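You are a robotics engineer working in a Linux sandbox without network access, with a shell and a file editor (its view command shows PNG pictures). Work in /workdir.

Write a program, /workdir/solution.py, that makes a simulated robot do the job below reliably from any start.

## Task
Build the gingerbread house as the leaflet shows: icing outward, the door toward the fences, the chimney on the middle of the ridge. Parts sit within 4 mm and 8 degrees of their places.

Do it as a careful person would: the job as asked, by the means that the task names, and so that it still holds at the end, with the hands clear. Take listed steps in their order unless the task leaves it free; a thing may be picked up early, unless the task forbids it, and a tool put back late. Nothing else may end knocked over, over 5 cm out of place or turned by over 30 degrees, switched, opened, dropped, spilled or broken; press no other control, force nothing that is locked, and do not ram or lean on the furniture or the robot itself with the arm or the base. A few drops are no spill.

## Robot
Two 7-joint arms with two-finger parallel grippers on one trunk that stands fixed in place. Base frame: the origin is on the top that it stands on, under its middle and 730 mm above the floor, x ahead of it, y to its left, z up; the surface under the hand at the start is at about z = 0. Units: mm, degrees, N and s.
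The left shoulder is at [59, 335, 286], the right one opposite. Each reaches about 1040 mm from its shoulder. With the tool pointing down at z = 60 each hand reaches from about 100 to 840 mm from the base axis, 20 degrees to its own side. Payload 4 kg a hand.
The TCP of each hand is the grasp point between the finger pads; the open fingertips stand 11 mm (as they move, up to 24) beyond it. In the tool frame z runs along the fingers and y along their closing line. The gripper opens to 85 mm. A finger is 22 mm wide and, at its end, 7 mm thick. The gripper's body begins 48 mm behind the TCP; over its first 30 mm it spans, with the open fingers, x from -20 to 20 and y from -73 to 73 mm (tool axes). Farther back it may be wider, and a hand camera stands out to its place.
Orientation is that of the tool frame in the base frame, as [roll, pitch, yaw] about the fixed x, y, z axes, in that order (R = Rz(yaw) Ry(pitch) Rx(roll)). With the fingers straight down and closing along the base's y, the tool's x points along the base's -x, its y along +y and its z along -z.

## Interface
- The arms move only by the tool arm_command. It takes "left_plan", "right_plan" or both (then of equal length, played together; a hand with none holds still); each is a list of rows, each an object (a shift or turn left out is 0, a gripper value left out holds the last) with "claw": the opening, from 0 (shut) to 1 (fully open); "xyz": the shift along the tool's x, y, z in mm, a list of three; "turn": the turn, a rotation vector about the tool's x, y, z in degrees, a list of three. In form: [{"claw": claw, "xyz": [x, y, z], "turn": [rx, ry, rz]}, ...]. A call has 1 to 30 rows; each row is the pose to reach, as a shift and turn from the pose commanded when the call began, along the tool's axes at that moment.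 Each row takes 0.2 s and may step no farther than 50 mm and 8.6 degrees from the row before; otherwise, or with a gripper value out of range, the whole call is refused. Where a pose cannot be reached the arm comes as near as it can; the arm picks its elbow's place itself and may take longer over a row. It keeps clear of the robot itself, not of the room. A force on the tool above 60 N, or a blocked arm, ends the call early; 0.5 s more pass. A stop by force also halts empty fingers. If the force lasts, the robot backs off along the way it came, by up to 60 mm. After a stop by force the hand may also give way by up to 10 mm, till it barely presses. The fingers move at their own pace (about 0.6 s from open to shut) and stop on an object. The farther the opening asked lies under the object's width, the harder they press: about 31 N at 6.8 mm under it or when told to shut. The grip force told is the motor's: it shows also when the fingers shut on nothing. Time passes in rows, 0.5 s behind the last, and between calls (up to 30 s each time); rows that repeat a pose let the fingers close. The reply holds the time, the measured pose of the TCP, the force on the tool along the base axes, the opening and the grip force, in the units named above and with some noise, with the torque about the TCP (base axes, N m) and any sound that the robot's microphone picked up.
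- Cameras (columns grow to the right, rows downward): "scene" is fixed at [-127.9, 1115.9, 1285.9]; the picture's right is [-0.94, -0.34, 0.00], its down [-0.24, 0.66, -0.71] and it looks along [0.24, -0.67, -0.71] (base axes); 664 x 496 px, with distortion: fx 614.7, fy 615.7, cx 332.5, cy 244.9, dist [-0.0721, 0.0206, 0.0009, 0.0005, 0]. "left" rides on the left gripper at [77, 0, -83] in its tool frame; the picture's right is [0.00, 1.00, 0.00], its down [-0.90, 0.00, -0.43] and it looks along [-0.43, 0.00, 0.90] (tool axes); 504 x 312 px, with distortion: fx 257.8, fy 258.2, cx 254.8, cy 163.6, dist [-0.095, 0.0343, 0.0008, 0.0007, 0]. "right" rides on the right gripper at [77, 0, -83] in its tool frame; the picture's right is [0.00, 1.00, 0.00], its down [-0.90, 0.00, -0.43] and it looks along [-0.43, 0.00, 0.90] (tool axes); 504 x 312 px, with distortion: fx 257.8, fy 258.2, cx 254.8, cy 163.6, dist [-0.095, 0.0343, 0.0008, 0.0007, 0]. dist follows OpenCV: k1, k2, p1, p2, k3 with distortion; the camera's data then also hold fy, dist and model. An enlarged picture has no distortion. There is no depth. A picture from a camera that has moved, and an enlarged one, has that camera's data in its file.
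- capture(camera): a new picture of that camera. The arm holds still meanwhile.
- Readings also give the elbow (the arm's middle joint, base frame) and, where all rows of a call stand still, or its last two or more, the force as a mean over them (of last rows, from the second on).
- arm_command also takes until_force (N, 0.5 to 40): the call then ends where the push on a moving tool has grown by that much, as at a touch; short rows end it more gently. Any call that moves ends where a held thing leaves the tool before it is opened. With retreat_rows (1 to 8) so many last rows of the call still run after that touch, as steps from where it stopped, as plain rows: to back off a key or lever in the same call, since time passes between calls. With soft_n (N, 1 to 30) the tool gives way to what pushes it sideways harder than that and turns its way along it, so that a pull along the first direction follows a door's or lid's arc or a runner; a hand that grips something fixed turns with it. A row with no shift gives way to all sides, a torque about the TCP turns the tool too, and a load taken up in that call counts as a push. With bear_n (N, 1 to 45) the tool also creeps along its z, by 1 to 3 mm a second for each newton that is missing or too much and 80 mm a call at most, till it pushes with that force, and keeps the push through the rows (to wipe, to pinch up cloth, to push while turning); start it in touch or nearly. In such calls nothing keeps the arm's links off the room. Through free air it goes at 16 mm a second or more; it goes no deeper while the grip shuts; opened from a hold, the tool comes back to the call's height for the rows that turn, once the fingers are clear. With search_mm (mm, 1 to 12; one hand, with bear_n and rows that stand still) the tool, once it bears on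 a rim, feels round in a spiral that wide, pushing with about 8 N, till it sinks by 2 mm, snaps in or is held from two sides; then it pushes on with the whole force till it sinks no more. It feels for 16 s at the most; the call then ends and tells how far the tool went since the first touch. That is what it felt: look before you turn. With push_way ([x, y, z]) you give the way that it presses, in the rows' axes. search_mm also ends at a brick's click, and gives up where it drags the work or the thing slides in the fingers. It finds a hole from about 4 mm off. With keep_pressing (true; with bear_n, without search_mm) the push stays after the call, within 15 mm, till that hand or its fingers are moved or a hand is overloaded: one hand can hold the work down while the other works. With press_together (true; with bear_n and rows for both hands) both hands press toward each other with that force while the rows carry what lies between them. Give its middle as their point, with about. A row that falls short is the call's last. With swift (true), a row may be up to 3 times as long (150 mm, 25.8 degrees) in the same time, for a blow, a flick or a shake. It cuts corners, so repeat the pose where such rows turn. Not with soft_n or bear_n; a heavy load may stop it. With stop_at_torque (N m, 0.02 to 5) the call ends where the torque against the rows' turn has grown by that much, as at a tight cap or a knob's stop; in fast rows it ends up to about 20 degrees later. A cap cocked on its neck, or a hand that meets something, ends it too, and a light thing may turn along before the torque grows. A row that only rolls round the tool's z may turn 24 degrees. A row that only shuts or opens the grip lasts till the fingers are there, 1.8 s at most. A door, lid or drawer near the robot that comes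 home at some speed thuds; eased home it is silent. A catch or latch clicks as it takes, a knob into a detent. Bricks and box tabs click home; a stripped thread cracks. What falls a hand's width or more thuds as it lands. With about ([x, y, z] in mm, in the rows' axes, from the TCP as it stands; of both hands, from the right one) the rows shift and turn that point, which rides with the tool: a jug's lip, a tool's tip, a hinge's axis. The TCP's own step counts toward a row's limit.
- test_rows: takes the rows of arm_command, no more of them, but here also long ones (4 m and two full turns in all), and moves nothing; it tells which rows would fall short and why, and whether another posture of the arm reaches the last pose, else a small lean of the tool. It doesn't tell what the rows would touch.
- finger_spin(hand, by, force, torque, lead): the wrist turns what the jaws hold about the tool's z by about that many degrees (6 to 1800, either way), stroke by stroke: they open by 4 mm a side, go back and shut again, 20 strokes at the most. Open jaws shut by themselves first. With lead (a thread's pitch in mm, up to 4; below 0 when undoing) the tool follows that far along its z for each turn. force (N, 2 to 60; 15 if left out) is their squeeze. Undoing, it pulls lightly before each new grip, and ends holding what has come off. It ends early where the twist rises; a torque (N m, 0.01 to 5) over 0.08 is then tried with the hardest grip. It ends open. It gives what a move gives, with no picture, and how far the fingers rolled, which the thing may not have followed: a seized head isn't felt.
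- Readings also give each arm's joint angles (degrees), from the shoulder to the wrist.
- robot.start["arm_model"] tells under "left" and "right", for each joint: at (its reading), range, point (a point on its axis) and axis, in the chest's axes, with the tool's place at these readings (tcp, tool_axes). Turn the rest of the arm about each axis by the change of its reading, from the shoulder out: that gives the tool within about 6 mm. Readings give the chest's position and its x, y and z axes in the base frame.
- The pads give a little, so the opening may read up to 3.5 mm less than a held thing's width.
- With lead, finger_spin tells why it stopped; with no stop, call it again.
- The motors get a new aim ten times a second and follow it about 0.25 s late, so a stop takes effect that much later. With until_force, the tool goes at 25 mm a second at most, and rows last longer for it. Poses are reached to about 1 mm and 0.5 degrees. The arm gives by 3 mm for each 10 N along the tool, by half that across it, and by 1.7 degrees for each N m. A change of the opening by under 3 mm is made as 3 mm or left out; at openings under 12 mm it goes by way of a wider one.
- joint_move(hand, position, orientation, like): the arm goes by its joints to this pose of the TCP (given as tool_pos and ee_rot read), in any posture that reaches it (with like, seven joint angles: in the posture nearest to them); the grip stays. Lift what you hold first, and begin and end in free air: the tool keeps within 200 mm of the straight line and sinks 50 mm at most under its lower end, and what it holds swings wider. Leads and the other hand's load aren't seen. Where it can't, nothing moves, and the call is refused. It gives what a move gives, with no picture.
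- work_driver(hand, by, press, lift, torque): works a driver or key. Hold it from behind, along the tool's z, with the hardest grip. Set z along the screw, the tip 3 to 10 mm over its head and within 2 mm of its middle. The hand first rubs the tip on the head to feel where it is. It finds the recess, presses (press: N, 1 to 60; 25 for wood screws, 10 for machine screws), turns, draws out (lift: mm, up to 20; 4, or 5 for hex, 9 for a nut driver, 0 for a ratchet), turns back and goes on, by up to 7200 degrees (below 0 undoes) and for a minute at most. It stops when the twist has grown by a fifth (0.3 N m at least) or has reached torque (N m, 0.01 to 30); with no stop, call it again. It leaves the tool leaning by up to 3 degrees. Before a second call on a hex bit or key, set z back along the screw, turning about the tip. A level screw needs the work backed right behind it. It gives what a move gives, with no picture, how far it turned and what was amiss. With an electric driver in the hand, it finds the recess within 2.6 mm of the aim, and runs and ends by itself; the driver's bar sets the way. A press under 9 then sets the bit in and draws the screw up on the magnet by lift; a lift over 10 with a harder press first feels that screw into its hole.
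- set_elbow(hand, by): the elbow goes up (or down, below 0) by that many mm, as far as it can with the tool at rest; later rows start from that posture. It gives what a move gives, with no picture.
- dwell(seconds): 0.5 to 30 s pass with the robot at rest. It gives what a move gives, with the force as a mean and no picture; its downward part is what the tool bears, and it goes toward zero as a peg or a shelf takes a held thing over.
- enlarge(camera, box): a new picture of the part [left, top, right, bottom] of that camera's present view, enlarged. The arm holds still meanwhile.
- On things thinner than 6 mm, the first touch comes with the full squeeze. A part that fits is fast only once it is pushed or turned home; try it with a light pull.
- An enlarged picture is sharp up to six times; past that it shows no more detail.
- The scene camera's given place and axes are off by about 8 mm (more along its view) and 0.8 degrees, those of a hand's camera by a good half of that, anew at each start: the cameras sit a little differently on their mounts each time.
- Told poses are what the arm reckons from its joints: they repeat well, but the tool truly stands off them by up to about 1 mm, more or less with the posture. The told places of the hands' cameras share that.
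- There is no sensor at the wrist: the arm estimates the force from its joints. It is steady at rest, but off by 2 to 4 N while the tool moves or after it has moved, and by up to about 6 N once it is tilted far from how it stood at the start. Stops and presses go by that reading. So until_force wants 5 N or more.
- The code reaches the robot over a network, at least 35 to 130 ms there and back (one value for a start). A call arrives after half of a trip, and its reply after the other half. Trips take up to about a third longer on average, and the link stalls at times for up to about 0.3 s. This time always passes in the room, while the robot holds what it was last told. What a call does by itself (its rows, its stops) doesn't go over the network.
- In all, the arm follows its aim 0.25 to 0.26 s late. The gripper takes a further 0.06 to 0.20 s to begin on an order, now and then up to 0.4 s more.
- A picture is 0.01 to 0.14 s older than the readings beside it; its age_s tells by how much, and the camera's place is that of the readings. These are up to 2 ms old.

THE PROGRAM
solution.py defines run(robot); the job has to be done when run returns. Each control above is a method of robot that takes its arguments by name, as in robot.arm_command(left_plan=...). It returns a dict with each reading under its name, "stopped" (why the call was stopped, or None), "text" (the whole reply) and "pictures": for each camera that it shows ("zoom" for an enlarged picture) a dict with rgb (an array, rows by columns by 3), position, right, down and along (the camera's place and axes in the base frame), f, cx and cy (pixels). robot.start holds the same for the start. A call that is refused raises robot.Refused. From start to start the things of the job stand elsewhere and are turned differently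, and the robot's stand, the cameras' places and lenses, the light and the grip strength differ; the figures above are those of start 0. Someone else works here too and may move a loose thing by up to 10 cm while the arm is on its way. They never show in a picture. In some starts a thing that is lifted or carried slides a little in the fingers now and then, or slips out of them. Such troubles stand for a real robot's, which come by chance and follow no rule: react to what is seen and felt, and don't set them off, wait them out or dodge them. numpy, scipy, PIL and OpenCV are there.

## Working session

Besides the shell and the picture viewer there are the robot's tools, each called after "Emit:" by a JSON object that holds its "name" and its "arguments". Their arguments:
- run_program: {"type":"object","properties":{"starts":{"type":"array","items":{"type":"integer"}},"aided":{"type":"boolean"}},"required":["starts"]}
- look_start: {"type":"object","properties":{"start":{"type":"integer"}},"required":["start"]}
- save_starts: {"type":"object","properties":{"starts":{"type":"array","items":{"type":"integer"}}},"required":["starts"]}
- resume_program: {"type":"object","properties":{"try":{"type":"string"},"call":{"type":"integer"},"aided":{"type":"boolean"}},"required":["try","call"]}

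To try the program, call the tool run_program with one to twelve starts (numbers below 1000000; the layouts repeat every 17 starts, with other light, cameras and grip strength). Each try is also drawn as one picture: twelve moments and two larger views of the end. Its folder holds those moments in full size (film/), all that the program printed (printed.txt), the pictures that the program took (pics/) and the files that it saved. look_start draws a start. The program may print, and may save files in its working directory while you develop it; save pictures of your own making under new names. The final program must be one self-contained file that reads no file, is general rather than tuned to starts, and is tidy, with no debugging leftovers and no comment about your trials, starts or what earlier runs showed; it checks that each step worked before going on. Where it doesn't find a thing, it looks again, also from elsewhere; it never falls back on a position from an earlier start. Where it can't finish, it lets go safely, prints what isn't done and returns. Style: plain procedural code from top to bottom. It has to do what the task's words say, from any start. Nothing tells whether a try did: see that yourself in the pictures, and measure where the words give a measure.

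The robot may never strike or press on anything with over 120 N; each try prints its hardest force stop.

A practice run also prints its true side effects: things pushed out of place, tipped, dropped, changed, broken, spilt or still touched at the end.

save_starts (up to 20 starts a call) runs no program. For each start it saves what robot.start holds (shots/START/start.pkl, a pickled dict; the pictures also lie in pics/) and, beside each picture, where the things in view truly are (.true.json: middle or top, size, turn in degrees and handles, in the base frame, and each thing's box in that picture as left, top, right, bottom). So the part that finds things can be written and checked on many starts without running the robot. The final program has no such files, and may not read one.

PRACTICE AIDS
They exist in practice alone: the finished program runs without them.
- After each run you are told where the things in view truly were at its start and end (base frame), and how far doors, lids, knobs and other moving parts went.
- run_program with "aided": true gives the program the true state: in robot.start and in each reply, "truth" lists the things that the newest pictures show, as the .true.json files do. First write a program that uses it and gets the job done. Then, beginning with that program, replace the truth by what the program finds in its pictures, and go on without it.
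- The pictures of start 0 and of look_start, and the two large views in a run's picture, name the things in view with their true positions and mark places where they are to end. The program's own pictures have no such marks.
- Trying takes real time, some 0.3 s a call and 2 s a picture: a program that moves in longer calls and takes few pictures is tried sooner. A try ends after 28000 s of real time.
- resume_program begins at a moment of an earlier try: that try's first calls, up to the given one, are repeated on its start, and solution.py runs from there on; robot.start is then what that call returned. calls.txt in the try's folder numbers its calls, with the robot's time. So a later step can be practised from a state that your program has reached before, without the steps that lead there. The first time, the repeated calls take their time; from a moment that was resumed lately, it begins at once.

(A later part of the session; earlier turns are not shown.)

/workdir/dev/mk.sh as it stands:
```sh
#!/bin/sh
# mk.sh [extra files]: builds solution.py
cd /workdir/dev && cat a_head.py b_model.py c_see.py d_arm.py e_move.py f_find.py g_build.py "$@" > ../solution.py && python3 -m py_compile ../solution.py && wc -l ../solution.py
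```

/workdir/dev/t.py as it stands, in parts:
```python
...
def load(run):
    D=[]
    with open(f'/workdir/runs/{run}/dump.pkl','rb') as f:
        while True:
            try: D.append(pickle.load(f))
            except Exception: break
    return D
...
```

View /tmp/m.png

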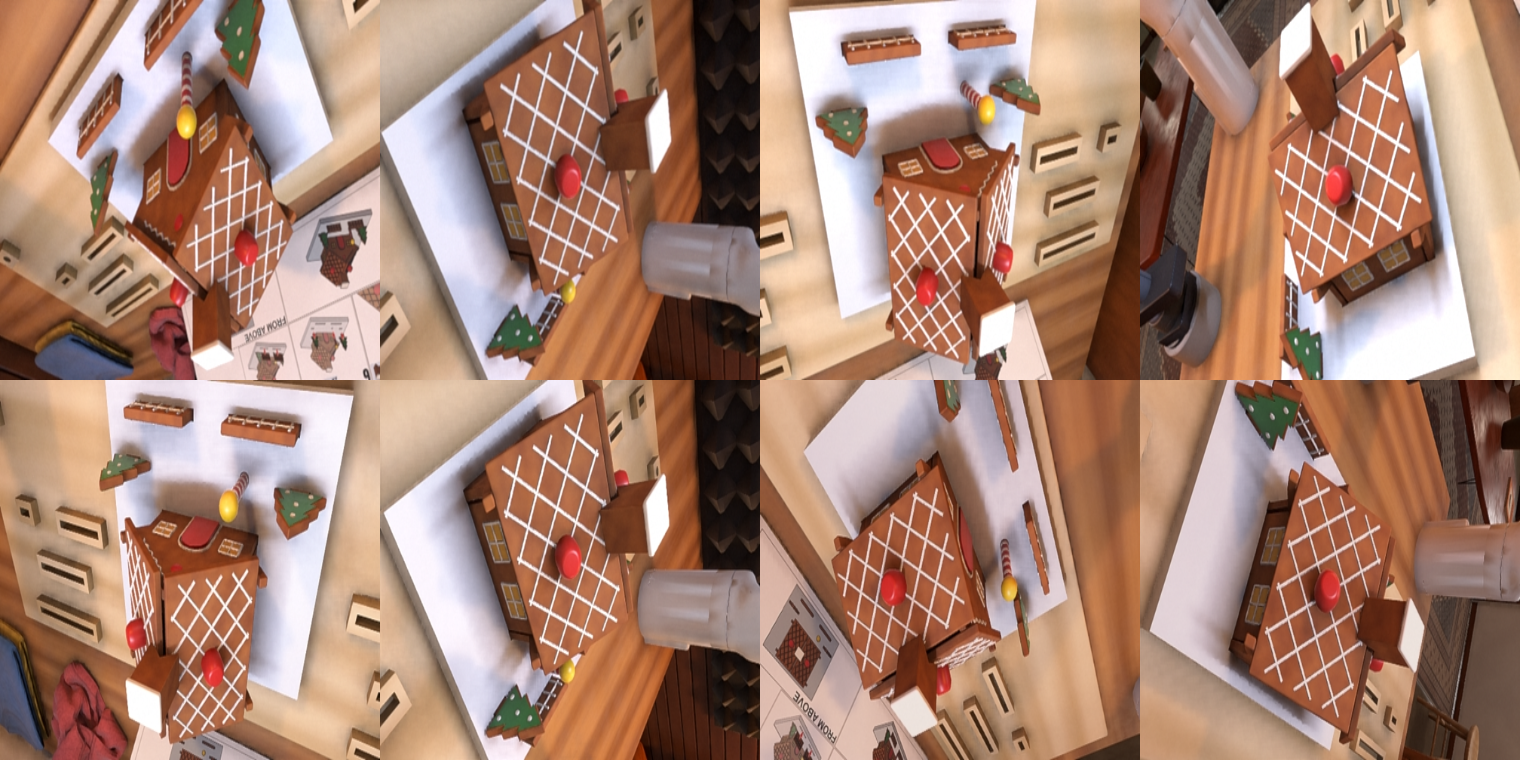

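Emit:
{"name": "run_program", "arguments": {"starts": [2016,2017,2018,2019,2020,2021,2022,3009,3014,3025]}}

```text
start 2016: the program ran to its end; ended at 946 s after 597 calls; force stops 0; side effects: none; picture: runs/035_start2016/film.png
truly, at the start (base frame, mm): door gable middle [470.0, 240.0, 76.0], turned -90.0 degrees; window gable middle [472.0, -300.0, 76.0], turned -90.0 degrees; gingerbread wall middle [412.0, 230.0, 49.0], turned -90.0 degrees; gingerbread wall middle [412.0, -290.0, 49.0], turned -90.0 degrees; gingerbread fir middle [357.0, 290.0, 53.0], turned -90.0 degrees; gingerbread fir middle [357.0, -350.0, 53.0], turned -90.0 degrees; gingerbread fence middle [357.0, 180.0, 32.0], turned -90.0 degrees; gingerbread fence middle [357.0, -240.0, 32.0], turned -90.0 degrees; gingerbread roof middle [197.0, 199.0, 23.0], turned -123.0 degrees; gingerbread roof middle [198.0, -254.0, 23.0], turned -22.0 degrees; gingerbread chimney middle [172.0, 368.0, 17.0], turned -20.0 degrees; candy lamp middle [267.0, -385.0, 50.0], turned -90.0 degrees; gingerbread leaflet middle [654.0, 37.0, 133.0], turned -93.0 degrees; slotted base middle [332.0, -30.0, 23.0], turned -90.0 degrees; pastry board middle [357.0, -30.0, 13.0], turned -90.0 degrees; red t-shirt middle [669.0, -317.0, 31.0], its own corners (two of the hem, then the upper outer ends) [[646.0, -346.0, 1.0], [654.0, -282.0, 1.0], [645.0, -230.0, 1.0], [707.0, -356.0, 1.0]], the middle of its top edge [681.0, -295.0, 58.0], 20% lying open
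truly, at the end (base frame, mm): door gable middle [316.0, -30.0, 84.0], turned -90.0 degrees; window gable middle [417.0, -30.0, 84.0], turned 90.0 degrees; gingerbread wall middle [367.0, -86.0, 57.0], turned 0.0 degrees; gingerbread fir middle [282.0, 68.0, 61.0], turned -91.0 degrees; gingerbread fir middle [282.0, -128.0, 61.0], turned -90.0 degrees; gingerbread fence middle [245.0, 25.0, 40.0], turned -90.0 degrees; gingerbread fence middle [245.0, -84.0, 40.0], turned -90.0 degrees; gingerbread roof middle [367.0, 14.0, 127.0], turned -90.0 degrees; gingerbread roof middle [369.0, -74.0, 127.0], turned 90.0 degrees; gingerbread chimney middle [367.0, -30.0, 170.0], turned -90.0 degrees; candy lamp middle [279.0, 10.0, 58.0], turned 30.0 degrees; spider plant middle [590.0, 636.0, 376.0], turned -90.0 degrees
truly, parts that move: top right linen drawer slides from 0 (shut) to 304 (open) mm: 0 at the start, 0 to 0 on the way, 0 at the end
chimney: it has been moved
chimney: it slipped out of the fingers
The house is built.

start 2017: the program ran to its end; ended at 911 s after 549 calls; force stops 0; side effects: none; picture: runs/035_start2017/film.png
truly, at the start (base frame, mm): door gable middle [420.0, 290.0, 76.0], turned -90.0 degrees; window gable middle [422.0, -250.0, 76.0], turned -90.0 degrees; gingerbread wall middle [362.0, 280.0, 49.0], turned -90.0 degrees; gingerbread wall middle [362.0, -240.0, 49.0], turned -90.0 degrees; gingerbread fir middle [307.0, 340.0, 53.0], turned -90.0 degrees; gingerbread fir middle [307.0, -300.0, 53.0], turned -90.0 degrees; gingerbread fence middle [307.0, 230.0, 32.0], turned -90.0 degrees; gingerbread fence middle [307.0, -190.0, 32.0], turned -90.0 degrees; gingerbread roof middle [237.0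, 382.0, 25.0], turned -7.0 degrees; gingerbread roof middle [217.0, -215.0, 25.0], turned 0.0 degrees; gingerbread chimney middle [355.0, 419.0, 36.0], turned -160.0 degrees; gingerbread leaflet middle [568.0, 71.0, 133.0], turned -91.0 degrees; red t-shirt middle [619.0, -267.0, 31.0], its own corners (two of the hem, then the upper outer ends) [[596.0, -296.0, 1.0], [604.0, -232.0, 1.0], [595.0, -180.0, 1.0], [657.0, -306.0, 1.0]], the middle of its top edge [631.0, -245.0, 58.0], 20% lying open; slotted base middle [282.0, 20.0, 23.0], turned -90.0 degrees; pastry board middle [307.0, 20.0, 13.0], turned -90.0 degrees
truly, at the end (base frame, mm): door gable middle [265.0, 20.0, 84.0], turned -90.0 degrees; window gable middle [367.0, 20.0, 84.0], turned 90.0 degrees; gingerbread wall middle [317.0, 76.0, 57.0], turned 180.0 degrees; gingerbread wall middle [318.0, -36.0, 57.0], turned 0.0 degrees; gingerbread fir middle [232.0, 118.0, 61.0], turned -90.0 degrees; gingerbread fir middle [232.0, -78.0, 61.0], turned -90.0 degrees; gingerbread fence middle [195.0, 75.0, 40.0], turned -90.0 degrees; gingerbread fence middle [195.0, -35.0, 40.0], turned -90.0 degrees; gingerbread roof middle [317.0, 64.0, 127.0], turned -90.0 degrees; gingerbread roof middle [317.0, -24.0, 127.0], turned 90.0 degrees; gingerbread chimney middle [318.0, 20.0, 170.0], turned 90.0 degrees; candy lamp middle [229.0, 60.0, 58.0], turned 90.0 degrees; spider plant middle [540.0, 686.0, 376.0], turned -90.0 degrees
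truly, parts that move: top right linen drawer slides from 0 (shut) to 304 (open) mm: 0 at the start, 0 to 0 on the way, 0 at the end
The house is built.

start 2018: the program ran to its end; ended at 824 s after 525 calls; force stops 0; side effects: none; picture: runs/035_start2018/film.png
truly, at the start (base frame, mm): door gable middle [470.0, 240.0, 76.0], turned -90.0 degrees; window gable middle [472.0, -300.0, 76.0], turned -90.0 degrees; gingerbread wall middle [412.0, 230.0, 49.0], turned -90.0 degrees; gingerbread wall middle [412.0, -290.0, 49.0], turned -90.0 degrees; gingerbread fir middle [357.0, 290.0, 53.0], turned -90.0 degrees; gingerbread fir middle [357.0, -350.0, 53.0], turned -90.0 degrees; gingerbread fence middle [357.0, 180.0, 32.0], turned -90.0 degrees; gingerbread fence middle [357.0, -240.0, 32.0], turned -90.0 degrees; gingerbread roof middle [248.0, 216.0, 25.0], turned 74.0 degrees; gingerbread roof middle [232.0, -312.0, 25.0], turned -88.0 degrees; gingerbread chimney middle [429.0, 323.0, 36.0], turned -132.0 degrees; candy lamp middle [267.0, -385.0, 50.0], turned -90.0 degrees; red t-shirt middle [669.0, -317.0, 31.0], its own corners (two of the hem, then the upper outer ends) [[646.0, -346.0, 1.0], [654.0, -283.0, 1.0], [645.0, -230.0, 1.0], [707.0, -356.0, 1.0]], the middle of its top edge [681.0, -295.0, 58.0], 20% lying open; gingerbread leaflet middle [666.0, 17.0, 133.0], turned -91.0 degrees; slotted base middle [332.0, -30.0, 23.0], turned -90.0 degrees; pastry board middle [357.0, -30.0, 13.0], turned -90.0 degrees
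truly, at the end (base frame, mm): door gable middle [315.0, -31.0, 84.0], turned -90.0 degrees; window gable middle [417.0, -30.0, 84.0], turned 90.0 degrees; gingerbread wall middle [367.0, 26.0, 57.0], turned 180.0 degrees; gingerbread wall middle [368.0, -87.0, 57.0], turned 0.0 degrees; gingerbread fir middle [282.0, 68.0, 61.0], turned -90.0 degrees; gingerbread fir middle [282.0, -128.0, 61.0], turned -90.0 degrees; gingerbread fence middle [245.0, 25.0, 40.0], turned -90.0 degrees; gingerbread fence middle [245.0, -85.0, 40.0], turned -90.0 degrees; gingerbread roof middle [366.0, 14.0, 127.0], turned 90.0 degrees; gingerbread roof middle [367.0, -75.0, 127.0], turned -90.0 degrees; gingerbread chimney middle [368.0, -30.0, 170.0], turned -90.0 degrees; candy lamp middle [279.0, 10.0, 58.0], turned 28.0 degrees
truly, parts that move: top right linen drawer slides from 0 (shut) to 304 (open) mm: 0 at the start, 0 to 0 on the way, 0 at the end
The house is built.

start 2019: the program ran to its end; ended at 839 s after 552 calls; force stops 0; side effects: none; picture: runs/035_start2019/film.png
truly, at the start (base frame, mm): door gable middle [470.0, 240.0, 76.0], turned -90.0 degrees; window gable middle [472.0, -300.0, 76.0], turned -90.0 degrees; gingerbread wall middle [412.0, 230.0, 49.0], turned -90.0 degrees; gingerbread wall middle [412.0, -290.0, 49.0], turned -90.0 degrees; gingerbread fir middle [357.0, 290.0, 53.0], turned -90.0 degrees; gingerbread fir middle [357.0, -350.0, 53.0], turned -90.0 degrees; gingerbread fence middle [357.0, 180.0, 32.0], turned -90.0 degrees; gingerbread fence middle [357.0, -240.0, 32.0], turned -90.0 degrees; gingerbread roof middle [222.0, 261.0, 25.0], turned 51.0 degrees; gingerbread roof middle [247.0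, -300.0, 25.0], turned -90.0 degrees; gingerbread chimney middle [414.0, 359.0, 36.0], turned 122.0 degrees; candy lamp middle [267.0, -385.0, 50.0], turned -90.0 degrees; gingerbread leaflet middle [618.0, 5.0, 133.0], turned -91.0 degrees; slotted base middle [332.0, -30.0, 23.0], turned -90.0 degrees; pastry board middle [357.0, -30.0, 13.0], turned -90.0 degrees; red t-shirt middle [669.0, -317.0, 31.0], its own corners (two of the hem, then the upper outer ends) [[646.0, -346.0, 1.0], [654.0, -283.0, 1.0], [645.0, -230.0, 1.0], [707.0, -356.0, 1.0]], the middle of its top edge [681.0, -295.0, 58.0], 20% lying open
truly, at the end (base frame, mm): door gable middle [315.0, -30.0, 84.0], turned -90.0 degrees; window gable middle [417.0, -30.0, 84.0], turned 90.0 degrees; gingerbread wall middle [368.0, -87.0, 57.0], turned 0.0 degrees; gingerbread fir middle [282.0, 68.0, 61.0], turned -90.0 degrees; gingerbread fir middle [282.0, -128.0, 61.0], turned -90.0 degrees; gingerbread fence middle [245.0, 24.0, 40.0], turned -90.0 degrees; gingerbread fence middle [245.0, -85.0, 40.0], turned -90.0 degrees; gingerbread roof middle [366.0, 14.0, 127.0], turned 90.0 degrees; gingerbread roof middle [367.0, -74.0, 127.0], turned -90.0 degrees; gingerbread chimney middle [368.0, -30.0, 170.0], turned 90.0 degrees; candy lamp middle [279.0, 10.0, 58.0], turned 60.0 degrees
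truly, parts that move: top right linen drawer slides from 0 (shut) to 304 (open) mm: 0 at the start, 0 to 0 on the way, 0 at the end
The house is built.

start 2020: the program ran to its end; ended at 859 s after 525 calls; force stops 0; side effects: none; picture: runs/035_start2020/film.png
truly, at the start (base frame, mm): door gable middle [420.0, 290.0, 76.0], turned -90.0 degrees; window gable middle [422.0, -250.0, 76.0], turned -90.0 degrees; gingerbread wall middle [362.0, 280.0, 49.0], turned -90.0 degrees; gingerbread wall middle [362.0, -240.0, 49.0], turned -90.0 degrees; gingerbread fir middle [307.0, 340.0, 53.0], turned -90.0 degrees; gingerbread fir middle [307.0, -300.0, 53.0], turned -90.0 degrees; gingerbread fence middle [307.0, 230.0, 32.0], turned -90.0 degrees; gingerbread fence middle [307.0, -190.0, 32.0], turned -90.0 degrees; gingerbread roof middle [221.0, 323.0, 25.0], turned -172.0 degrees; gingerbread roof middle [201.0, -249.0, 25.0], turned 106.0 degrees; gingerbread chimney middle [368.0, 409.0, 36.0], turned -64.0 degrees; candy lamp middle [217.0, -335.0, 50.0], turned -90.0 degrees; gingerbread leaflet middle [580.0, 10.0, 133.0], turned -88.0 degrees; red t-shirt middle [619.0, -267.0, 31.0], its own corners (two of the hem, then the upper outer ends) [[596.0, -296.0, 1.0], [604.0, -232.0, 1.0], [595.0, -180.0, 4.0], [657.0, -306.0, 1.0]], the middle of its top edge [631.0, -246.0, 58.0], 19% lying open; slotted base middle [282.0, 20.0, 23.0], turned -90.0 degrees; pastry board middle [307.0, 20.0, 13.0], turned -90.0 degrees
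truly, at the end (base frame, mm): door gable middle [265.0, 20.0, 84.0], turned -90.0 degrees; window gable middle [367.0, 20.0, 84.0], turned 90.0 degrees; gingerbread wall middle [317.0, -36.0, 57.0], turned 0.0 degrees; gingerbread fir middle [232.0, 119.0, 61.0], turned -90.0 degrees; gingerbread fir middle [232.0, -78.0, 61.0], turned -90.0 degrees; gingerbread fence middle [195.0, 75.0, 40.0], turned -90.0 degrees; gingerbread fence middle [195.0, -35.0, 40.0], turned -90.0 degrees; gingerbread roof middle [316.0, 64.0, 127.0], turned 90.0 degrees; gingerbread roof middle [317.0, -24.0, 127.0], turned 90.0 degrees; gingerbread chimney middle [317.0, 20.0, 170.0], turned -90.0 degrees; candy lamp middle [229.0, 60.0, 58.0], turned 80.0 degrees; spider plant middle [540.0, 686.0, 376.0], turned -90.0 degrees
truly, parts that move: top right linen drawer slides from 0 (shut) to 304 (open) mm: 0 at the start, 0 to 0 on the way, 0 at the end
The house is built.

start 2021: the program ran to its end; ended at 888 s after 545 calls; force stops 0; side effects: ginger chimney broken; picture: runs/035_start2021/film.png
truly, at the start (base frame, mm): door gable middle [470.0, 240.0, 76.0], turned -90.0 degrees; window gable middle [472.0, -300.0, 76.0], turned -90.0 degrees; gingerbread wall middle [412.0, 230.0, 49.0], turned -90.0 degrees; gingerbread wall middle [412.0, -290.0, 49.0], turned -90.0 degrees; gingerbread fir middle [357.0, 290.0, 53.0], turned -90.0 degrees; gingerbread fir middle [357.0, -350.0, 53.0], turned -90.0 degrees; gingerbread fence middle [357.0, 180.0, 32.0], turned -90.0 degrees; gingerbread fence middle [357.0, -240.0, 32.0], turned -90.0 degrees; gingerbread roof middle [222.0, 196.0, 25.0], turned -81.0 degrees; gingerbread roof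 middle [267.0, -265.0, 25.0], turned 0.0 degrees; gingerbread chimney middle [231.0, 357.0, 36.0], turned 103.0 degrees; candy lamp middle [267.0, -385.0, 50.0], turned -90.0 degrees; gingerbread leaflet middle [632.0, 83.0, 133.0], turned -96.0 degrees; slotted base middle [332.0, -30.0, 23.0], turned -90.0 degrees; pastry board middle [357.0, -30.0, 13.0], turned -90.0 degrees; red t-shirt middle [669.0, -317.0, 31.0], its own corners (two of the hem, then the upper outer ends) [[646.0, -346.0, 1.0], [654.0, -283.0, 1.0], [645.0, -230.0, 1.0], [707.0, -356.0, 1.0]], the middle of its top edge [681.0, -295.0, 58.0], 20% lying open
truly, at the end (base frame, mm): door gable middle [315.0, -30.0, 84.0], turned -90.0 degrees; window gable middle [417.0, -29.0, 84.0], turned 90.0 degrees; gingerbread wall middle [367.0, 26.0, 57.0], turned 180.0 degrees; gingerbread wall middle [367.0, -86.0, 57.0], turned 0.0 degrees; gingerbread fir middle [282.0, 67.0, 61.0], turned -90.0 degrees; gingerbread fir middle [282.0, -128.0, 61.0], turned -90.0 degrees; gingerbread fence middle [245.0, -85.0, 40.0], turned -90.0 degrees; gingerbread roof middle [367.0, 14.0, 127.0], turned -89.0 degrees; gingerbread roof middle [366.0, -74.0, 127.0], turned 91.0 degrees; gingerbread chimney middle [367.0, -30.0, 170.0], turned 91.0 degrees; spider plant middle [590.0, 636.0, 376.0], turned -90.0 degrees
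truly, parts that move: top right linen drawer slides from 0 (shut) to 304 (open) mm: 0 at the start, 0 to 0 on the way, 0 at the end
The house is built.

start 2022: the program ran to its end; ended at 901 s after 571 calls; force stops 0; side effects: none; picture: runs/035_start2022/film.png
truly, at the start (base frame, mm): door gable middle [470.0, 290.0, 76.0], turned -90.0 degrees; window gable middle [472.0, -250.0, 76.0], turned -90.0 degrees; gingerbread wall middle [412.0, 280.0, 49.0], turned -90.0 degrees; gingerbread wall middle [412.0, -240.0, 49.0], turned -90.0 degrees; gingerbread fir middle [357.0, 340.0, 53.0], turned -90.0 degrees; gingerbread fir middle [357.0, -300.0, 53.0], turned -90.0 degrees; gingerbread fence middle [357.0, 230.0, 32.0], turned -90.0 degrees; gingerbread fence middle [357.0, -190.0, 32.0], turned -90.0 degrees; gingerbread roof middle [237.0, 287.0, 25.0], turned 40.0 degrees; gingerbread roof middle [204.0, -209.0, 24.0], turned 168.0 degrees; gingerbread chimney middle [185.0, 427.0, 17.0], turned 155.0 degrees; candy lamp middle [267.0, -335.0, 50.0], turned -90.0 degrees; red t-shirt middle [669.0, -267.0, 31.0], its own corners (two of the hem, then the upper outer ends) [[646.0, -296.0, 1.0], [654.0, -233.0, 1.0], [645.0, -180.0, 1.0], [707.0, -306.0, 1.0]], the middle of its top edge [681.0, -245.0, 58.0], 20% lying open; slotted base middle [332.0, 20.0, 23.0], turned -90.0 degrees; pastry board middle [357.0, 20.0, 13.0], turned -90.0 degrees; gingerbread leaflet middle [642.0, 61.0, 133.0], turned -81.0 degrees
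truly, at the end (base frame, mm): door gable middle [315.0, 20.0, 84.0], turned -90.0 degrees; window gable middle [417.0, 20.0, 84.0], turned 90.0 degrees; gingerbread wall middle [367.0, -36.0, 57.0], turned 0.0 degrees; gingerbread fir middle [282.0, 118.0, 61.0], turned -90.0 degrees; gingerbread fir middle [282.0, -78.0, 61.0], turned -90.0 degrees; gingerbread fence middle [245.0, 75.0, 40.0], turned -90.0 degrees; gingerbread fence middle [245.0, -35.0, 40.0], turned -90.0 degrees; gingerbread roof middle [367.0, 64.0, 127.0], turned 90.0 degrees; gingerbread roof middle [367.0, -24.0, 127.0], turned 90.0 degrees; gingerbread chimney middle [367.0, 20.0, 169.0], turned -90.0 degrees; candy lamp middle [279.0, 60.0, 58.0], turned 33.0 degrees
truly, parts that move: top right linen drawer slides from 0 (shut) to 304 (open) mm: 0 at the start, 0 to 0 on the way, 0 at the end
The house is built.

start 3009: the program ran to its end; ended at 983 s after 586 calls; force stops 0; side effects: none; picture: runs/035_start3009/film.png
truly, at the start (base frame, mm): door gable middle [470.0, 240.0, 76.0], turned -90.0 degrees; window gable middle [472.0, -300.0, 76.0], turned -90.0 degrees; gingerbread wall middle [412.0, 230.0, 49.0], turned -90.0 degrees; gingerbread wall middle [412.0, -290.0, 49.0], turned -90.0 degrees; gingerbread fir middle [357.0, 290.0, 53.0], turned -90.0 degrees; gingerbread fir middle [357.0, -350.0, 53.0], turned -90.0 degrees; gingerbread fence middle [357.0, 180.0, 32.0], turned -90.0 degrees; gingerbread fence middle [357.0, -240.0, 32.0], turned -90.0 degrees; gingerbread roof middle [220.0, 216.0, 25.0], turned 135.0 degrees; gingerbread roof middle [220.0, -282.0, 25.0], turned -8.0 degrees; gingerbread chimney middle [181.0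, 346.0, 17.0], turned 172.0 degrees; candy lamp middle [267.0, -385.0, 50.0], turned -90.0 degrees; gingerbread leaflet middle [640.0, 44.0, 133.0], turned -97.0 degrees; slotted base middle [332.0, -30.0, 23.0], turned -90.0 degrees; pastry board middle [357.0, -30.0, 13.0], turned -90.0 degrees; red t-shirt middle [669.0, -317.0, 31.0], its own corners (two of the hem, then the upper outer ends) [[646.0, -346.0, 1.0], [654.0, -283.0, 1.0], [645.0, -230.0, 1.0], [707.0, -356.0, 1.0]], the middle of its top edge [681.0, -295.0, 58.0], 20% lying open
truly, at the end (base frame, mm): door gable middle [315.0, -29.0, 84.0], turned -90.0 degrees; window gable middle [417.0, -30.0, 84.0], turned 90.0 degrees; gingerbread wall middle [367.0, -87.0, 57.0], turned 0.0 degrees; gingerbread fir middle [282.0, 68.0, 61.0], turned -90.0 degrees; gingerbread fir middle [282.0, -128.0, 61.0], turned -90.0 degrees; gingerbread fence middle [245.0, 24.0, 40.0], turned -90.0 degrees; gingerbread fence middle [245.0, -85.0, 40.0], turned -90.0 degrees; gingerbread roof middle [368.0, 14.0, 127.0], turned 90.0 degrees; gingerbread roof middle [367.0, -74.0, 127.0], turned -90.0 degrees; gingerbread chimney middle [369.0, -30.0, 170.0], turned 90.0 degrees; candy lamp middle [279.0, 10.0, 58.0], turned 29.0 degrees; spider plant middle [590.0, 636.0, 376.0], turned -90.0 degrees
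truly, parts that move: top right linen drawer slides from 0 (shut) to 304 (open) mm: 0 at the start, 0 to 0 on the way, 0 at the end
chimney: it slipped out of the fingers
chimney: it slipped out of the fingers
chimney: it has been moved
The house is built.

start 3014: the program ran to its end; ended at 1150 s after 681 calls; force stops 0; side effects: none; picture: runs/035_start3014/film.png
truly, at the start (base frame, mm): door gable middle [420.0, 240.0, 76.0], turned -90.0 degrees; window gable middle [422.0, -300.0, 76.0], turned -90.0 degrees; gingerbread wall middle [362.0, 230.0, 49.0], turned -90.0 degrees; gingerbread wall middle [362.0, -290.0, 49.0], turned -90.0 degrees; gingerbread fir middle [307.0, 290.0, 53.0], turned -90.0 degrees; gingerbread fir middle [307.0, -350.0, 53.0], turned -90.0 degrees; gingerbread fence middle [307.0, 180.0, 32.0], turned -90.0 degrees; gingerbread fence middle [307.0, -240.0, 32.0], turned -90.0 degrees; gingerbread roof middle [162.0, 184.0, 25.0], turned 9.0 degrees; gingerbread roof middle [217.0, -265.0, 25.0], turned 0.0 degrees; gingerbread chimney middle [132.0, 284.0, 17.0], turned -135.0 degrees; candy lamp middle [217.0, -385.0, 50.0], turned -90.0 degrees; red t-shirt middle [619.0, -317.0, 31.0], its own corners (two of the hem, then the upper outer ends) [[596.0, -346.0, 1.0], [604.0, -283.0, 1.0], [595.0, -230.0, 1.0], [657.0, -356.0, 1.0]], the middle of its top edge [631.0, -295.0, 58.0], 20% lying open; gingerbread leaflet middle [596.0, 60.0, 133.0], turned -91.0 degrees; slotted base middle [282.0, -30.0, 23.0], turned -90.0 degrees; pastry board middle [307.0, -30.0, 13.0], turned -90.0 degrees
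truly, at the end (base frame, mm): door gable middle [265.0, -29.0, 84.0], turned -90.0 degrees; window gable middle [367.0, -30.0, 84.0], turned 90.0 degrees; gingerbread wall middle [317.0, 26.0, 57.0], turned 180.0 degrees; gingerbread wall middle [317.0, -86.0, 57.0], turned 0.0 degrees; gingerbread fir middle [232.0, 68.0, 61.0], turned -90.0 degrees; gingerbread fir middle [232.0, -127.0, 61.0], turned -90.0 degrees; gingerbread fence middle [195.0, 25.0, 40.0], turned -90.0 degrees; gingerbread fence middle [195.0, -85.0, 40.0], turned 90.0 degrees; gingerbread roof middle [317.0, 15.0, 127.0], turned -90.0 degrees; gingerbread roof middle [317.0, -73.0, 127.0], turned 90.0 degrees; gingerbread chimney middle [317.0, -29.0, 170.0], turned -90.0 degrees; spider plant middle [540.0, 636.0, 376.0], turned -90.0 degrees
truly, parts that move: top right linen drawer slides from 0 (shut) to 304 (open) mm: 0 at the start, 0 to 0 on the way, 0 at the end
chimney: it slipped out of the fingers
chimney: it has turned too far in the fingers
chimney: there is no room to set it down
chimney: it does not go in
chimney: there is no room to set it down
The house is built.

start 3025: the program ran to its end; ended at 836 s after 462 calls; force stops 0; side effects: ginger chimney broken; picture: runs/035_start3025/film.png
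truly, at the start (base frame, mm): door gable middle [470.0, 290.0, 76.0], turned -90.0 degrees; window gable middle [472.0, -250.0, 76.0], turned -90.0 degrees; gingerbread wall middle [412.0, 280.0, 49.0], turned -90.0 degrees; gingerbread wall middle [412.0, -240.0, 49.0], turned -90.0 degrees; gingerbread fir middle [357.0, 340.0, 53.0], turned -90.0 degrees; gingerbread fir middle [357.0, -300.0, 53.0], turned -90.0 degrees; gingerbread fence middle [357.0, 230.0, 32.0], turned -90.0 degrees; gingerbread fence middle [357.0, -190.0, 32.0], turned -90.0 degrees; gingerbread roof middle [237.0, 287.0, 25.0], turned 40.0 degrees; gingerbread roof middle [204.0, -209.0, 24.0], turned 168.0 degrees; gingerbread chimney middle [185.0, 427.0, 17.0], turned 155.0 degrees; candy lamp middle [267.0, -335.0, 50.0], turned -90.0 degrees; red t-shirt middle [669.0, -267.0, 31.0], its own corners (two of the hem, then the upper outer ends) [[646.0, -296.0, 1.0], [654.0, -233.0, 1.0], [645.0, -180.0, 1.0], [707.0, -306.0, 1.0]], the middle of its top edge [681.0, -245.0, 58.0], 20% lying open; gingerbread leaflet middle [642.0, 61.0, 133.0], turned -81.0 degrees; slotted base middle [332.0, 20.0, 23.0], turned -90.0 degrees; pastry board middle [357.0, 20.0, 13.0], turned -90.0 degrees
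truly, at the end (base frame, mm): door gable middle [315.0, 20.0, 84.0], turned -90.0 degrees; window gable middle [417.0, 20.0, 84.0], turned 90.0 degrees; gingerbread fir middle [357.0, 340.0, 53.0], turned -90.0 degrees; gingerbread fir middle [357.0, -300.0, 53.0], turned -90.0 degrees; gingerbread fence middle [357.0, 230.0, 32.0], turned -90.0 degrees; gingerbread fence middle [357.0, -190.0, 32.0], turned -90.0 degrees; gingerbread roof middle [367.0, 64.0, 127.0], turned 90.0 degrees; gingerbread roof middle [366.0, -24.0, 127.0], turned -90.0 degrees; gingerbread chimney middle [410.0, 276.0, 37.0], turned -31.0 degrees; candy lamp middle [267.0, -335.0, 50.0], turned -90.0 degrees
truly, parts that move: top right linen drawer slides from 0 (shut) to 304 (open) mm: 0 at the start, 0 to 0 on the way, 0 at the end
chimney: the fingers missed it
chimney: the fingers missed it
chimney: it slipped out of the fingers
chimney: the fingers missed it
chimney: the fingers missed it
chimney: the fingers missed it
chimney: the fingers missed it
chimney: the fingers missed it
giving up at the chimney
Not done: chimney, left fir, right fir, lamp, left fence, right fence
```

```bash
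cd /workdir && dev/mk.sh z_log.py && python3 - <<'E'
import glob,json,numpy as np
for s in (2021,):
    P=sorted(glob.glob(f'runs/035_start{s}/pics/*.json'))
    print(len(P), json.load(open(P[100])).keys())
    for p in P:
        j=json.load(open(p)); n=p.split('/')[-1]
        if 310<int(n[:3])<385: print(n[:-5], j.get('t'), np.round(j['position']).astype(int).tolist(), end=' | ')
E
sed -n '1,3p' runs/035_start2021/calls.txt
```

```text
1931 ../solution.py
219 dict_keys(['position', 'right', 'down', 'along', 'f', 'cx', 'cy', 'age_s'])
313_zoom None [302, -68, 191] | 316_zoom None [386, -468, 134] | 319_zoom None [368, -322, 122] | 322_right None [360, -318, 99] | 329_zoom None [227, -24, 345] | 330_right None [422, -51, 273] | 333_zoom None [227, -24, 346] | 334_right None [419, -57, 252] | 336_zoom None [227, -24, 346] | 337_right None [419, -56, 248] | 341_zoom None [227, -24, 346] | 342_zoom None [423, -66, 270] | 345_zoom None [156, 228, 249] | 347_zoom None [332, 186, 201] | 356_zoom None [250, 283, 186] | 359_zoom None [250, 283, 138] | 376_zoom None [519, 97, 344] | 377_zoom None [367, -106, 304] | 380_zoom None [519, 97, 344] | 381_zoom None [368, -106, 280] | 383_zoom None [519, 97, 344] | 384_zoom None [368, -106, 273] | 1 3.0 s joint_move
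2 8.0 s joint_move
3 8.1 s capture
```

Emit:
{"name": "run_program", "arguments": {"starts": [2021,3025,2016,3009,3014,2007], "aided": true}}

```text
start 2021: the program ran to its end; ended at 931 s after 560 calls; force stops 0; side effects: none; picture: runs/036_start2021/film.png
truly, at the start (base frame, mm): door gable middle [470.0, 240.0, 76.0], turned -90.0 degrees; window gable middle [472.0, -300.0, 76.0], turned -90.0 degrees; gingerbread wall middle [412.0, 230.0, 49.0], turned -90.0 degrees; gingerbread wall middle [412.0, -290.0, 49.0], turned -90.0 degrees; gingerbread fir middle [357.0, 290.0, 53.0], turned -90.0 degrees; gingerbread fir middle [357.0, -350.0, 53.0], turned -90.0 degrees; gingerbread fence middle [357.0, 180.0, 32.0], turned -90.0 degrees; gingerbread fence middle [357.0, -240.0, 32.0], turned -90.0 degrees; gingerbread roof middle [222.0, 196.0, 25.0], turned -81.0 degrees; gingerbread roof middle [267.0, -265.0, 25.0], turned 0.0 degrees; gingerbread chimney middle [231.0, 357.0, 36.0], turned 103.0 degrees; candy lamp middle [267.0, -385.0, 50.0], turned -90.0 degrees; gingerbread leaflet middle [632.0, 83.0, 133.0], turned -96.0 degrees; slotted base middle [332.0, -30.0, 23.0], turned -90.0 degrees; pastry board middle [357.0, -30.0, 13.0], turned -90.0 degrees; red t-shirt middle [669.0, -317.0, 31.0], its own corners (two of the hem, then the upper outer ends) [[646.0, -346.0, 1.0], [654.0, -283.0, 1.0], [645.0, -230.0, 1.0], [707.0, -356.0, 1.0]], the middle of its top edge [681.0, -295.0, 58.0], 20% lying open
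truly, at the end (base frame, mm): door gable middle [315.0, -30.0, 84.0], turned -90.0 degrees; window gable middle [417.0, -30.0, 84.0], turned 90.0 degrees; gingerbread wall middle [367.0, 26.0, 57.0], turned 180.0 degrees; gingerbread wall middle [367.0, -86.0, 57.0], turned 0.0 degrees; gingerbread fir middle [282.0, 68.0, 61.0], turned -91.0 degrees; gingerbread fir middle [282.0, -128.0, 61.0], turned -90.0 degrees; gingerbread fence middle [245.0, 25.0, 40.0], turned -90.0 degrees; gingerbread fence middle [245.0, -84.0, 40.0], turned -90.0 degrees; gingerbread roof middle [367.0, 14.0, 127.0], turned -90.0 degrees; gingerbread roof middle [366.0, -74.0, 127.0], turned -90.0 degrees; gingerbread chimney middle [367.0, -30.0, 170.0], turned 90.0 degrees; spider plant middle [590.0, 636.0, 376.0], turned -90.0 degrees
truly, parts that move: top right linen drawer slides from 0 (shut) to 304 (open) mm: 0 at the start, 0 to 0 on the way, 0 at the end
right roof: it slipped out of the fingers
The house is built.

start 3025: the program ran to its end; ended at 930 s after 521 calls; force stops 0; side effects: ginger chimney broken; picture: runs/036_start3025/film.png
truly, at the start (base frame, mm): door gable middle [470.0, 290.0, 76.0], turned -90.0 degrees; window gable middle [472.0, -250.0, 76.0], turned -90.0 degrees; gingerbread wall middle [412.0, 280.0, 49.0], turned -90.0 degrees; gingerbread wall middle [412.0, -240.0, 49.0], turned -90.0 degrees; gingerbread fir middle [357.0, 340.0, 53.0], turned -90.0 degrees; gingerbread fir middle [357.0, -300.0, 53.0], turned -90.0 degrees; gingerbread fence middle [357.0, 230.0, 32.0], turned -90.0 degrees; gingerbread fence middle [357.0, -190.0, 32.0], turned -90.0 degrees; gingerbread roof middle [237.0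, 287.0, 25.0], turned 40.0 degrees; gingerbread roof middle [204.0, -209.0, 24.0], turned 168.0 degrees; gingerbread chimney middle [185.0, 427.0, 17.0], turned 155.0 degrees; candy lamp middle [267.0, -335.0, 50.0], turned -90.0 degrees; red t-shirt middle [669.0, -267.0, 31.0], its own corners (two of the hem, then the upper outer ends) [[646.0, -296.0, 1.0], [654.0, -233.0, 1.0], [645.0, -180.0, 1.0], [707.0, -306.0, 1.0]], the middle of its top edge [681.0, -245.0, 58.0], 20% lying open; gingerbread leaflet middle [642.0, 61.0, 133.0], turned -81.0 degrees; slotted base middle [332.0, 20.0, 23.0], turned -90.0 degrees; pastry board middle [357.0, 20.0, 13.0], turned -90.0 degrees
truly, at the end (base frame, mm): door gable middle [316.0, 19.0, 84.0], turned -90.0 degrees; window gable middle [418.0, 19.0, 84.0], turned 90.0 degrees; gingerbread wall middle [368.0, -37.0, 57.0], turned 0.0 degrees; gingerbread fir middle [359.0, 340.0, 53.0], turned -90.0 degrees; gingerbread fir middle [357.0, -301.0, 53.0], turned -90.0 degrees; gingerbread fence middle [359.0, 230.0, 32.0], turned -90.0 degrees; gingerbread fence middle [358.0, -191.0, 32.0], turned -90.0 degrees; gingerbread roof middle [369.0, 63.0, 127.0], turned 90.0 degrees; gingerbread roof middle [367.0, -25.0, 127.0], turned -90.0 degrees; gingerbread chimney middle [187.0, 424.0, 17.0], turned 153.0 degrees; candy lamp middle [267.0, -335.0, 50.0], turned -90.0 degrees; spider plant middle [590.0, 686.0, 376.0], turned -90.0 degrees
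truly, parts that move: top right linen drawer slides from 0 (shut) to 304 (open) mm: 0 at the start, 0 to 0 on the way, 0 at the end
chimney: the fingers missed it
chimney: the fingers missed it
chimney: the fingers missed it
chimney: the fingers missed it
chimney: the fingers missed it
chimney: the fingers missed it
chimney: the fingers missed it
chimney: the fingers missed it
giving up at the chimney
Not done: chimney, left fir, right fir, lamp, left fence, right fence

start 2016: the program ran to its end; ended at 941 s after 602 calls; force stops 0; side effects: none; picture: runs/036_start2016/film.png
truly, at the start (base frame, mm): door gable middle [470.0, 240.0, 76.0], turned -90.0 degrees; window gable middle [472.0, -300.0, 76.0], turned -90.0 degrees; gingerbread wall middle [412.0, 230.0, 49.0], turned -90.0 degrees; gingerbread wall middle [412.0, -290.0, 49.0], turned -90.0 degrees; gingerbread fir middle [357.0, 290.0, 53.0], turned -90.0 degrees; gingerbread fir middle [357.0, -350.0, 53.0], turned -90.0 degrees; gingerbread fence middle [357.0, 180.0, 32.0], turned -90.0 degrees; gingerbread fence middle [357.0, -240.0, 32.0], turned -90.0 degrees; gingerbread roof middle [197.0, 199.0, 23.0], turned -123.0 degrees; gingerbread roof middle [198.0, -254.0, 23.0], turned -22.0 degrees; gingerbread chimney middle [172.0, 368.0, 17.0], turned -20.0 degrees; candy lamp middle [267.0, -385.0, 50.0], turned -90.0 degrees; gingerbread leaflet middle [654.0, 37.0, 133.0], turned -93.0 degrees; slotted base middle [332.0, -30.0, 23.0], turned -90.0 degrees; pastry board middle [357.0, -30.0, 13.0], turned -90.0 degrees; red t-shirt middle [669.0, -317.0, 31.0], its own corners (two of the hem, then the upper outer ends) [[646.0, -346.0, 1.0], [654.0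, -282.0, 1.0], [645.0, -230.0, 1.0], [707.0, -356.0, 1.0]], the middle of its top edge [681.0, -295.0, 58.0], 20% lying open
truly, at the end (base frame, mm): door gable middle [315.0, -31.0, 84.0], turned -90.0 degrees; window gable middle [417.0, -30.0, 84.0], turned 90.0 degrees; gingerbread wall middle [368.0, -86.0, 57.0], turned 0.0 degrees; gingerbread fir middle [282.0, 69.0, 61.0], turned -90.0 degrees; gingerbread fir middle [282.0, -128.0, 61.0], turned -90.0 degrees; gingerbread fence middle [245.0, 24.0, 40.0], turned -90.0 degrees; gingerbread fence middle [245.0, -85.0, 40.0], turned -90.0 degrees; gingerbread roof middle [367.0, 14.0, 127.0], turned -90.0 degrees; gingerbread roof middle [368.0, -74.0, 127.0], turned 90.0 degrees; gingerbread chimney middle [367.0, -30.0, 170.0], turned -90.0 degrees; candy lamp middle [279.0, 10.0, 58.0], turned 60.0 degrees; spider plant middle [590.0, 636.0, 376.0], turned -90.0 degrees
truly, parts that move: top right linen drawer slides from 0 (shut) to 304 (open) mm: 0 at the start, 0 to 0 on the way, 0 at the end
chimney: it cannot be made out in the fingers
The house is built.

start 3009: the program ran to its end; ended at 880 s after 542 calls; force stops 0; side effects: none; picture: runs/036_start3009/film.png
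truly, at the start (base frame, mm): door gable middle [470.0, 240.0, 76.0], turned -90.0 degrees; window gable middle [472.0, -300.0, 76.0], turned -90.0 degrees; gingerbread wall middle [412.0, 230.0, 49.0], turned -90.0 degrees; gingerbread wall middle [412.0, -290.0, 49.0], turned -90.0 degrees; gingerbread fir middle [357.0, 290.0, 53.0], turned -90.0 degrees; gingerbread fir middle [357.0, -350.0, 53.0], turned -90.0 degrees; gingerbread fence middle [357.0, 180.0, 32.0], turned -90.0 degrees; gingerbread fence middle [357.0, -240.0, 32.0], turned -90.0 degrees; gingerbread roof middle [220.0, 216.0, 25.0], turned 135.0 degrees; gingerbread roof middle [220.0, -282.0, 25.0], turned -8.0 degrees; gingerbread chimney middle [181.0, 346.0, 17.0], turned 172.0 degrees; candy lamp middle [267.0, -385.0, 50.0], turned -90.0 degrees; gingerbread leaflet middle [640.0, 44.0, 133.0], turned -97.0 degrees; slotted base middle [332.0, -30.0, 23.0], turned -90.0 degrees; pastry board middle [357.0, -30.0, 13.0], turned -90.0 degrees; red t-shirt middle [669.0, -317.0, 31.0], its own corners (two of the hem, then the upper outer ends) [[646.0, -346.0, 1.0], [654.0, -283.0, 1.0], [645.0, -230.0, 1.0], [707.0, -356.0, 1.0]], the middle of its top edge [681.0, -295.0, 58.0], 20% lying open
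truly, at the end (base frame, mm): door gable middle [315.0, -29.0, 84.0], turned -90.0 degrees; window gable middle [417.0, -30.0, 84.0], turned 90.0 degrees; gingerbread wall middle [367.0, -86.0, 57.0], turned 0.0 degrees; gingerbread fir middle [282.0, 68.0, 61.0], turned -90.0 degrees; gingerbread fir middle [282.0, -128.0, 61.0], turned -90.0 degrees; gingerbread fence middle [245.0, 24.0, 40.0], turned -91.0 degrees; gingerbread fence middle [245.0, -86.0, 40.0], turned -90.0 degrees; gingerbread roof middle [367.0, 14.0, 127.0], turned 90.0 degrees; gingerbread roof middle [367.0, -74.0, 127.0], turned -90.0 degrees; gingerbread chimney middle [367.0, -30.0, 170.0], turned 90.0 degrees; candy lamp middle [279.0, 10.0, 58.0], turned 30.0 degrees; spider plant middle [590.0, 636.0, 376.0], turned -90.0 degrees
truly, parts that move: top right linen drawer slides from 0 (shut) to 304 (open) mm: 0 at the start, 0 to 0 on the way, 0 at the end
The house is built.

start 3014: the program ran to its end; ended at 940 s after 562 calls; force stops 0; side effects: none; picture: runs/036_start3014/film.png
truly, at the start (base frame, mm): door gable middle [420.0, 240.0, 76.0], turned -90.0 degrees; window gable middle [422.0, -300.0, 76.0], turned -90.0 degrees; gingerbread wall middle [362.0, 230.0, 49.0], turned -90.0 degrees; gingerbread wall middle [362.0, -290.0, 49.0], turned -90.0 degrees; gingerbread fir middle [307.0, 290.0, 53.0], turned -90.0 degrees; gingerbread fir middle [307.0, -350.0, 53.0], turned -90.0 degrees; gingerbread fence middle [307.0, 180.0, 32.0], turned -90.0 degrees; gingerbread fence middle [307.0, -240.0, 32.0], turned -90.0 degrees; gingerbread roof middle [162.0, 184.0, 25.0], turned 9.0 degrees; gingerbread roof middle [217.0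, -265.0, 25.0], turned 0.0 degrees; gingerbread chimney middle [132.0, 284.0, 17.0], turned -135.0 degrees; candy lamp middle [217.0, -385.0, 50.0], turned -90.0 degrees; red t-shirt middle [619.0, -317.0, 31.0], its own corners (two of the hem, then the upper outer ends) [[596.0, -346.0, 1.0], [604.0, -283.0, 1.0], [595.0, -230.0, 1.0], [657.0, -356.0, 1.0]], the middle of its top edge [631.0, -295.0, 58.0], 20% lying open; gingerbread leaflet middle [596.0, 60.0, 133.0], turned -91.0 degrees; slotted base middle [282.0, -30.0, 23.0], turned -90.0 degrees; pastry board middle [307.0, -30.0, 13.0], turned -90.0 degrees
truly, at the end (base frame, mm): door gable middle [265.0, -29.0, 84.0], turned -90.0 degrees; window gable middle [367.0, -29.0, 84.0], turned 90.0 degrees; gingerbread wall middle [318.0, 26.0, 57.0], turned 180.0 degrees; gingerbread wall middle [317.0, -86.0, 57.0], turned 0.0 degrees; gingerbread fir middle [232.0, 68.0, 61.0], turned -90.0 degrees; gingerbread fir middle [232.0, -128.0, 61.0], turned -90.0 degrees; gingerbread fence middle [195.0, 24.0, 40.0], turned -90.0 degrees; gingerbread fence middle [195.0, -85.0, 40.0], turned 90.0 degrees; gingerbread roof middle [317.0, 15.0, 127.0], turned -90.0 degrees; gingerbread roof middle [317.0, -73.0, 127.0], turned 90.0 degrees; gingerbread chimney middle [317.0, -29.0, 170.0], turned 90.0 degrees; spider plant middle [540.0, 636.0, 376.0], turned -90.0 degrees
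truly, parts that move: top right linen drawer slides from 0 (shut) to 304 (open) mm: 0 at the start, 0 to 0 on the way, 0 at the end
The house is built.

start 2007: the program ran to its end; ended at 873 s after 594 calls; force stops 0; side effects: none; picture: runs/036_start2007/film.png
truly, at the start (base frame, mm): door gable middle [470.0, 240.0, 76.0], turned -90.0 degrees; window gable middle [472.0, -300.0, 76.0], turned -90.0 degrees; gingerbread wall middle [412.0, 230.0, 49.0], turned -90.0 degrees; gingerbread wall middle [412.0, -290.0, 49.0], turned -90.0 degrees; gingerbread fir middle [357.0, 290.0, 53.0], turned -90.0 degrees; gingerbread fir middle [357.0, -350.0, 53.0], turned -90.0 degrees; gingerbread fence middle [357.0, 180.0, 32.0], turned -90.0 degrees; gingerbread fence middle [357.0, -240.0, 32.0], turned -90.0 degrees; gingerbread roof middle [260.0, 180.0, 25.0], turned 85.0 degrees; gingerbread roof middle [222.0, -282.0, 25.0], turned -125.0 degrees; gingerbread chimney middle [359.0, 350.0, 36.0], turned -33.0 degrees; candy lamp middle [267.0, -385.0, 50.0], turned -90.0 degrees; gingerbread leaflet middle [638.0, -24.0, 133.0], turned -85.0 degrees; slotted base middle [332.0, -30.0, 23.0], turned -90.0 degrees; pastry board middle [357.0, -30.0, 13.0], turned -90.0 degrees; red t-shirt middle [669.0, -317.0, 31.0], its own corners (two of the hem, then the upper outer ends) [[646.0, -346.0, 1.0], [654.0, -283.0, 1.0], [646.0, -230.0, 6.0], [707.0, -356.0, 1.0]], the middle of its top edge [681.0, -296.0, 58.0], 19% lying open
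truly, at the end (base frame, mm): door gable middle [315.0, -31.0, 84.0], turned -90.0 degrees; window gable middle [417.0, -30.0, 84.0], turned 90.0 degrees; gingerbread wall middle [366.0, 26.0, 57.0], turned 180.0 degrees; gingerbread wall middle [368.0, -86.0, 57.0], turned 0.0 degrees; gingerbread fir middle [282.0, 68.0, 61.0], turned -90.0 degrees; gingerbread fir middle [282.0, -128.0, 61.0], turned -90.0 degrees; gingerbread fence middle [245.0, 25.0, 40.0], turned -90.0 degrees; gingerbread fence middle [245.0, -85.0, 40.0], turned -90.0 degrees; gingerbread roof middle [366.0, 14.0, 127.0], turned 91.0 degrees; gingerbread roof middle [366.0, -74.0, 127.0], turned -89.0 degrees; gingerbread chimney middle [368.0, -30.0, 170.0], turned -89.0 degrees; candy lamp middle [279.0, 10.0, 58.0], turned 59.0 degrees; spider plant middle [590.0, 636.0, 376.0], turned -90.0 degrees
truly, parts that move: top right linen drawer slides from 0 (shut) to 304 (open) mm: 0 at the start, 0 to 0 on the way, 0 at the end; high right linen drawer slides from 0 (shut) to 304 (open) mm: 0 at the start, 0 to 0 on the way, 0 at the end
The house is built.
```

```bash
cd /workdir && cp dev/final_v2.py solution.py && python3 - <<'E'
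import glob,cv2,numpy as np
P=[p for p in sorted(glob.glob('runs/035_start2021/pics/*.png')) if 344<int(p.split('/')[-1][:3])<392][:12]
ims=[]
for p in P:
    im=cv2.resize(cv2.imread(p),(330,330)); cv2.putText(im,p.split('/')[-1][:-4],(4,16),0,.55,(0,255,0),2); ims.append(im)
ims+= [np.zeros_like(ims[0])]*(12-len(ims))
cv2.imwrite('/tmp/m.png',np.vstack([np.hstack(ims[i:i+4]) for i in (0,4,8)]))
E
```

```text
(no output)
```

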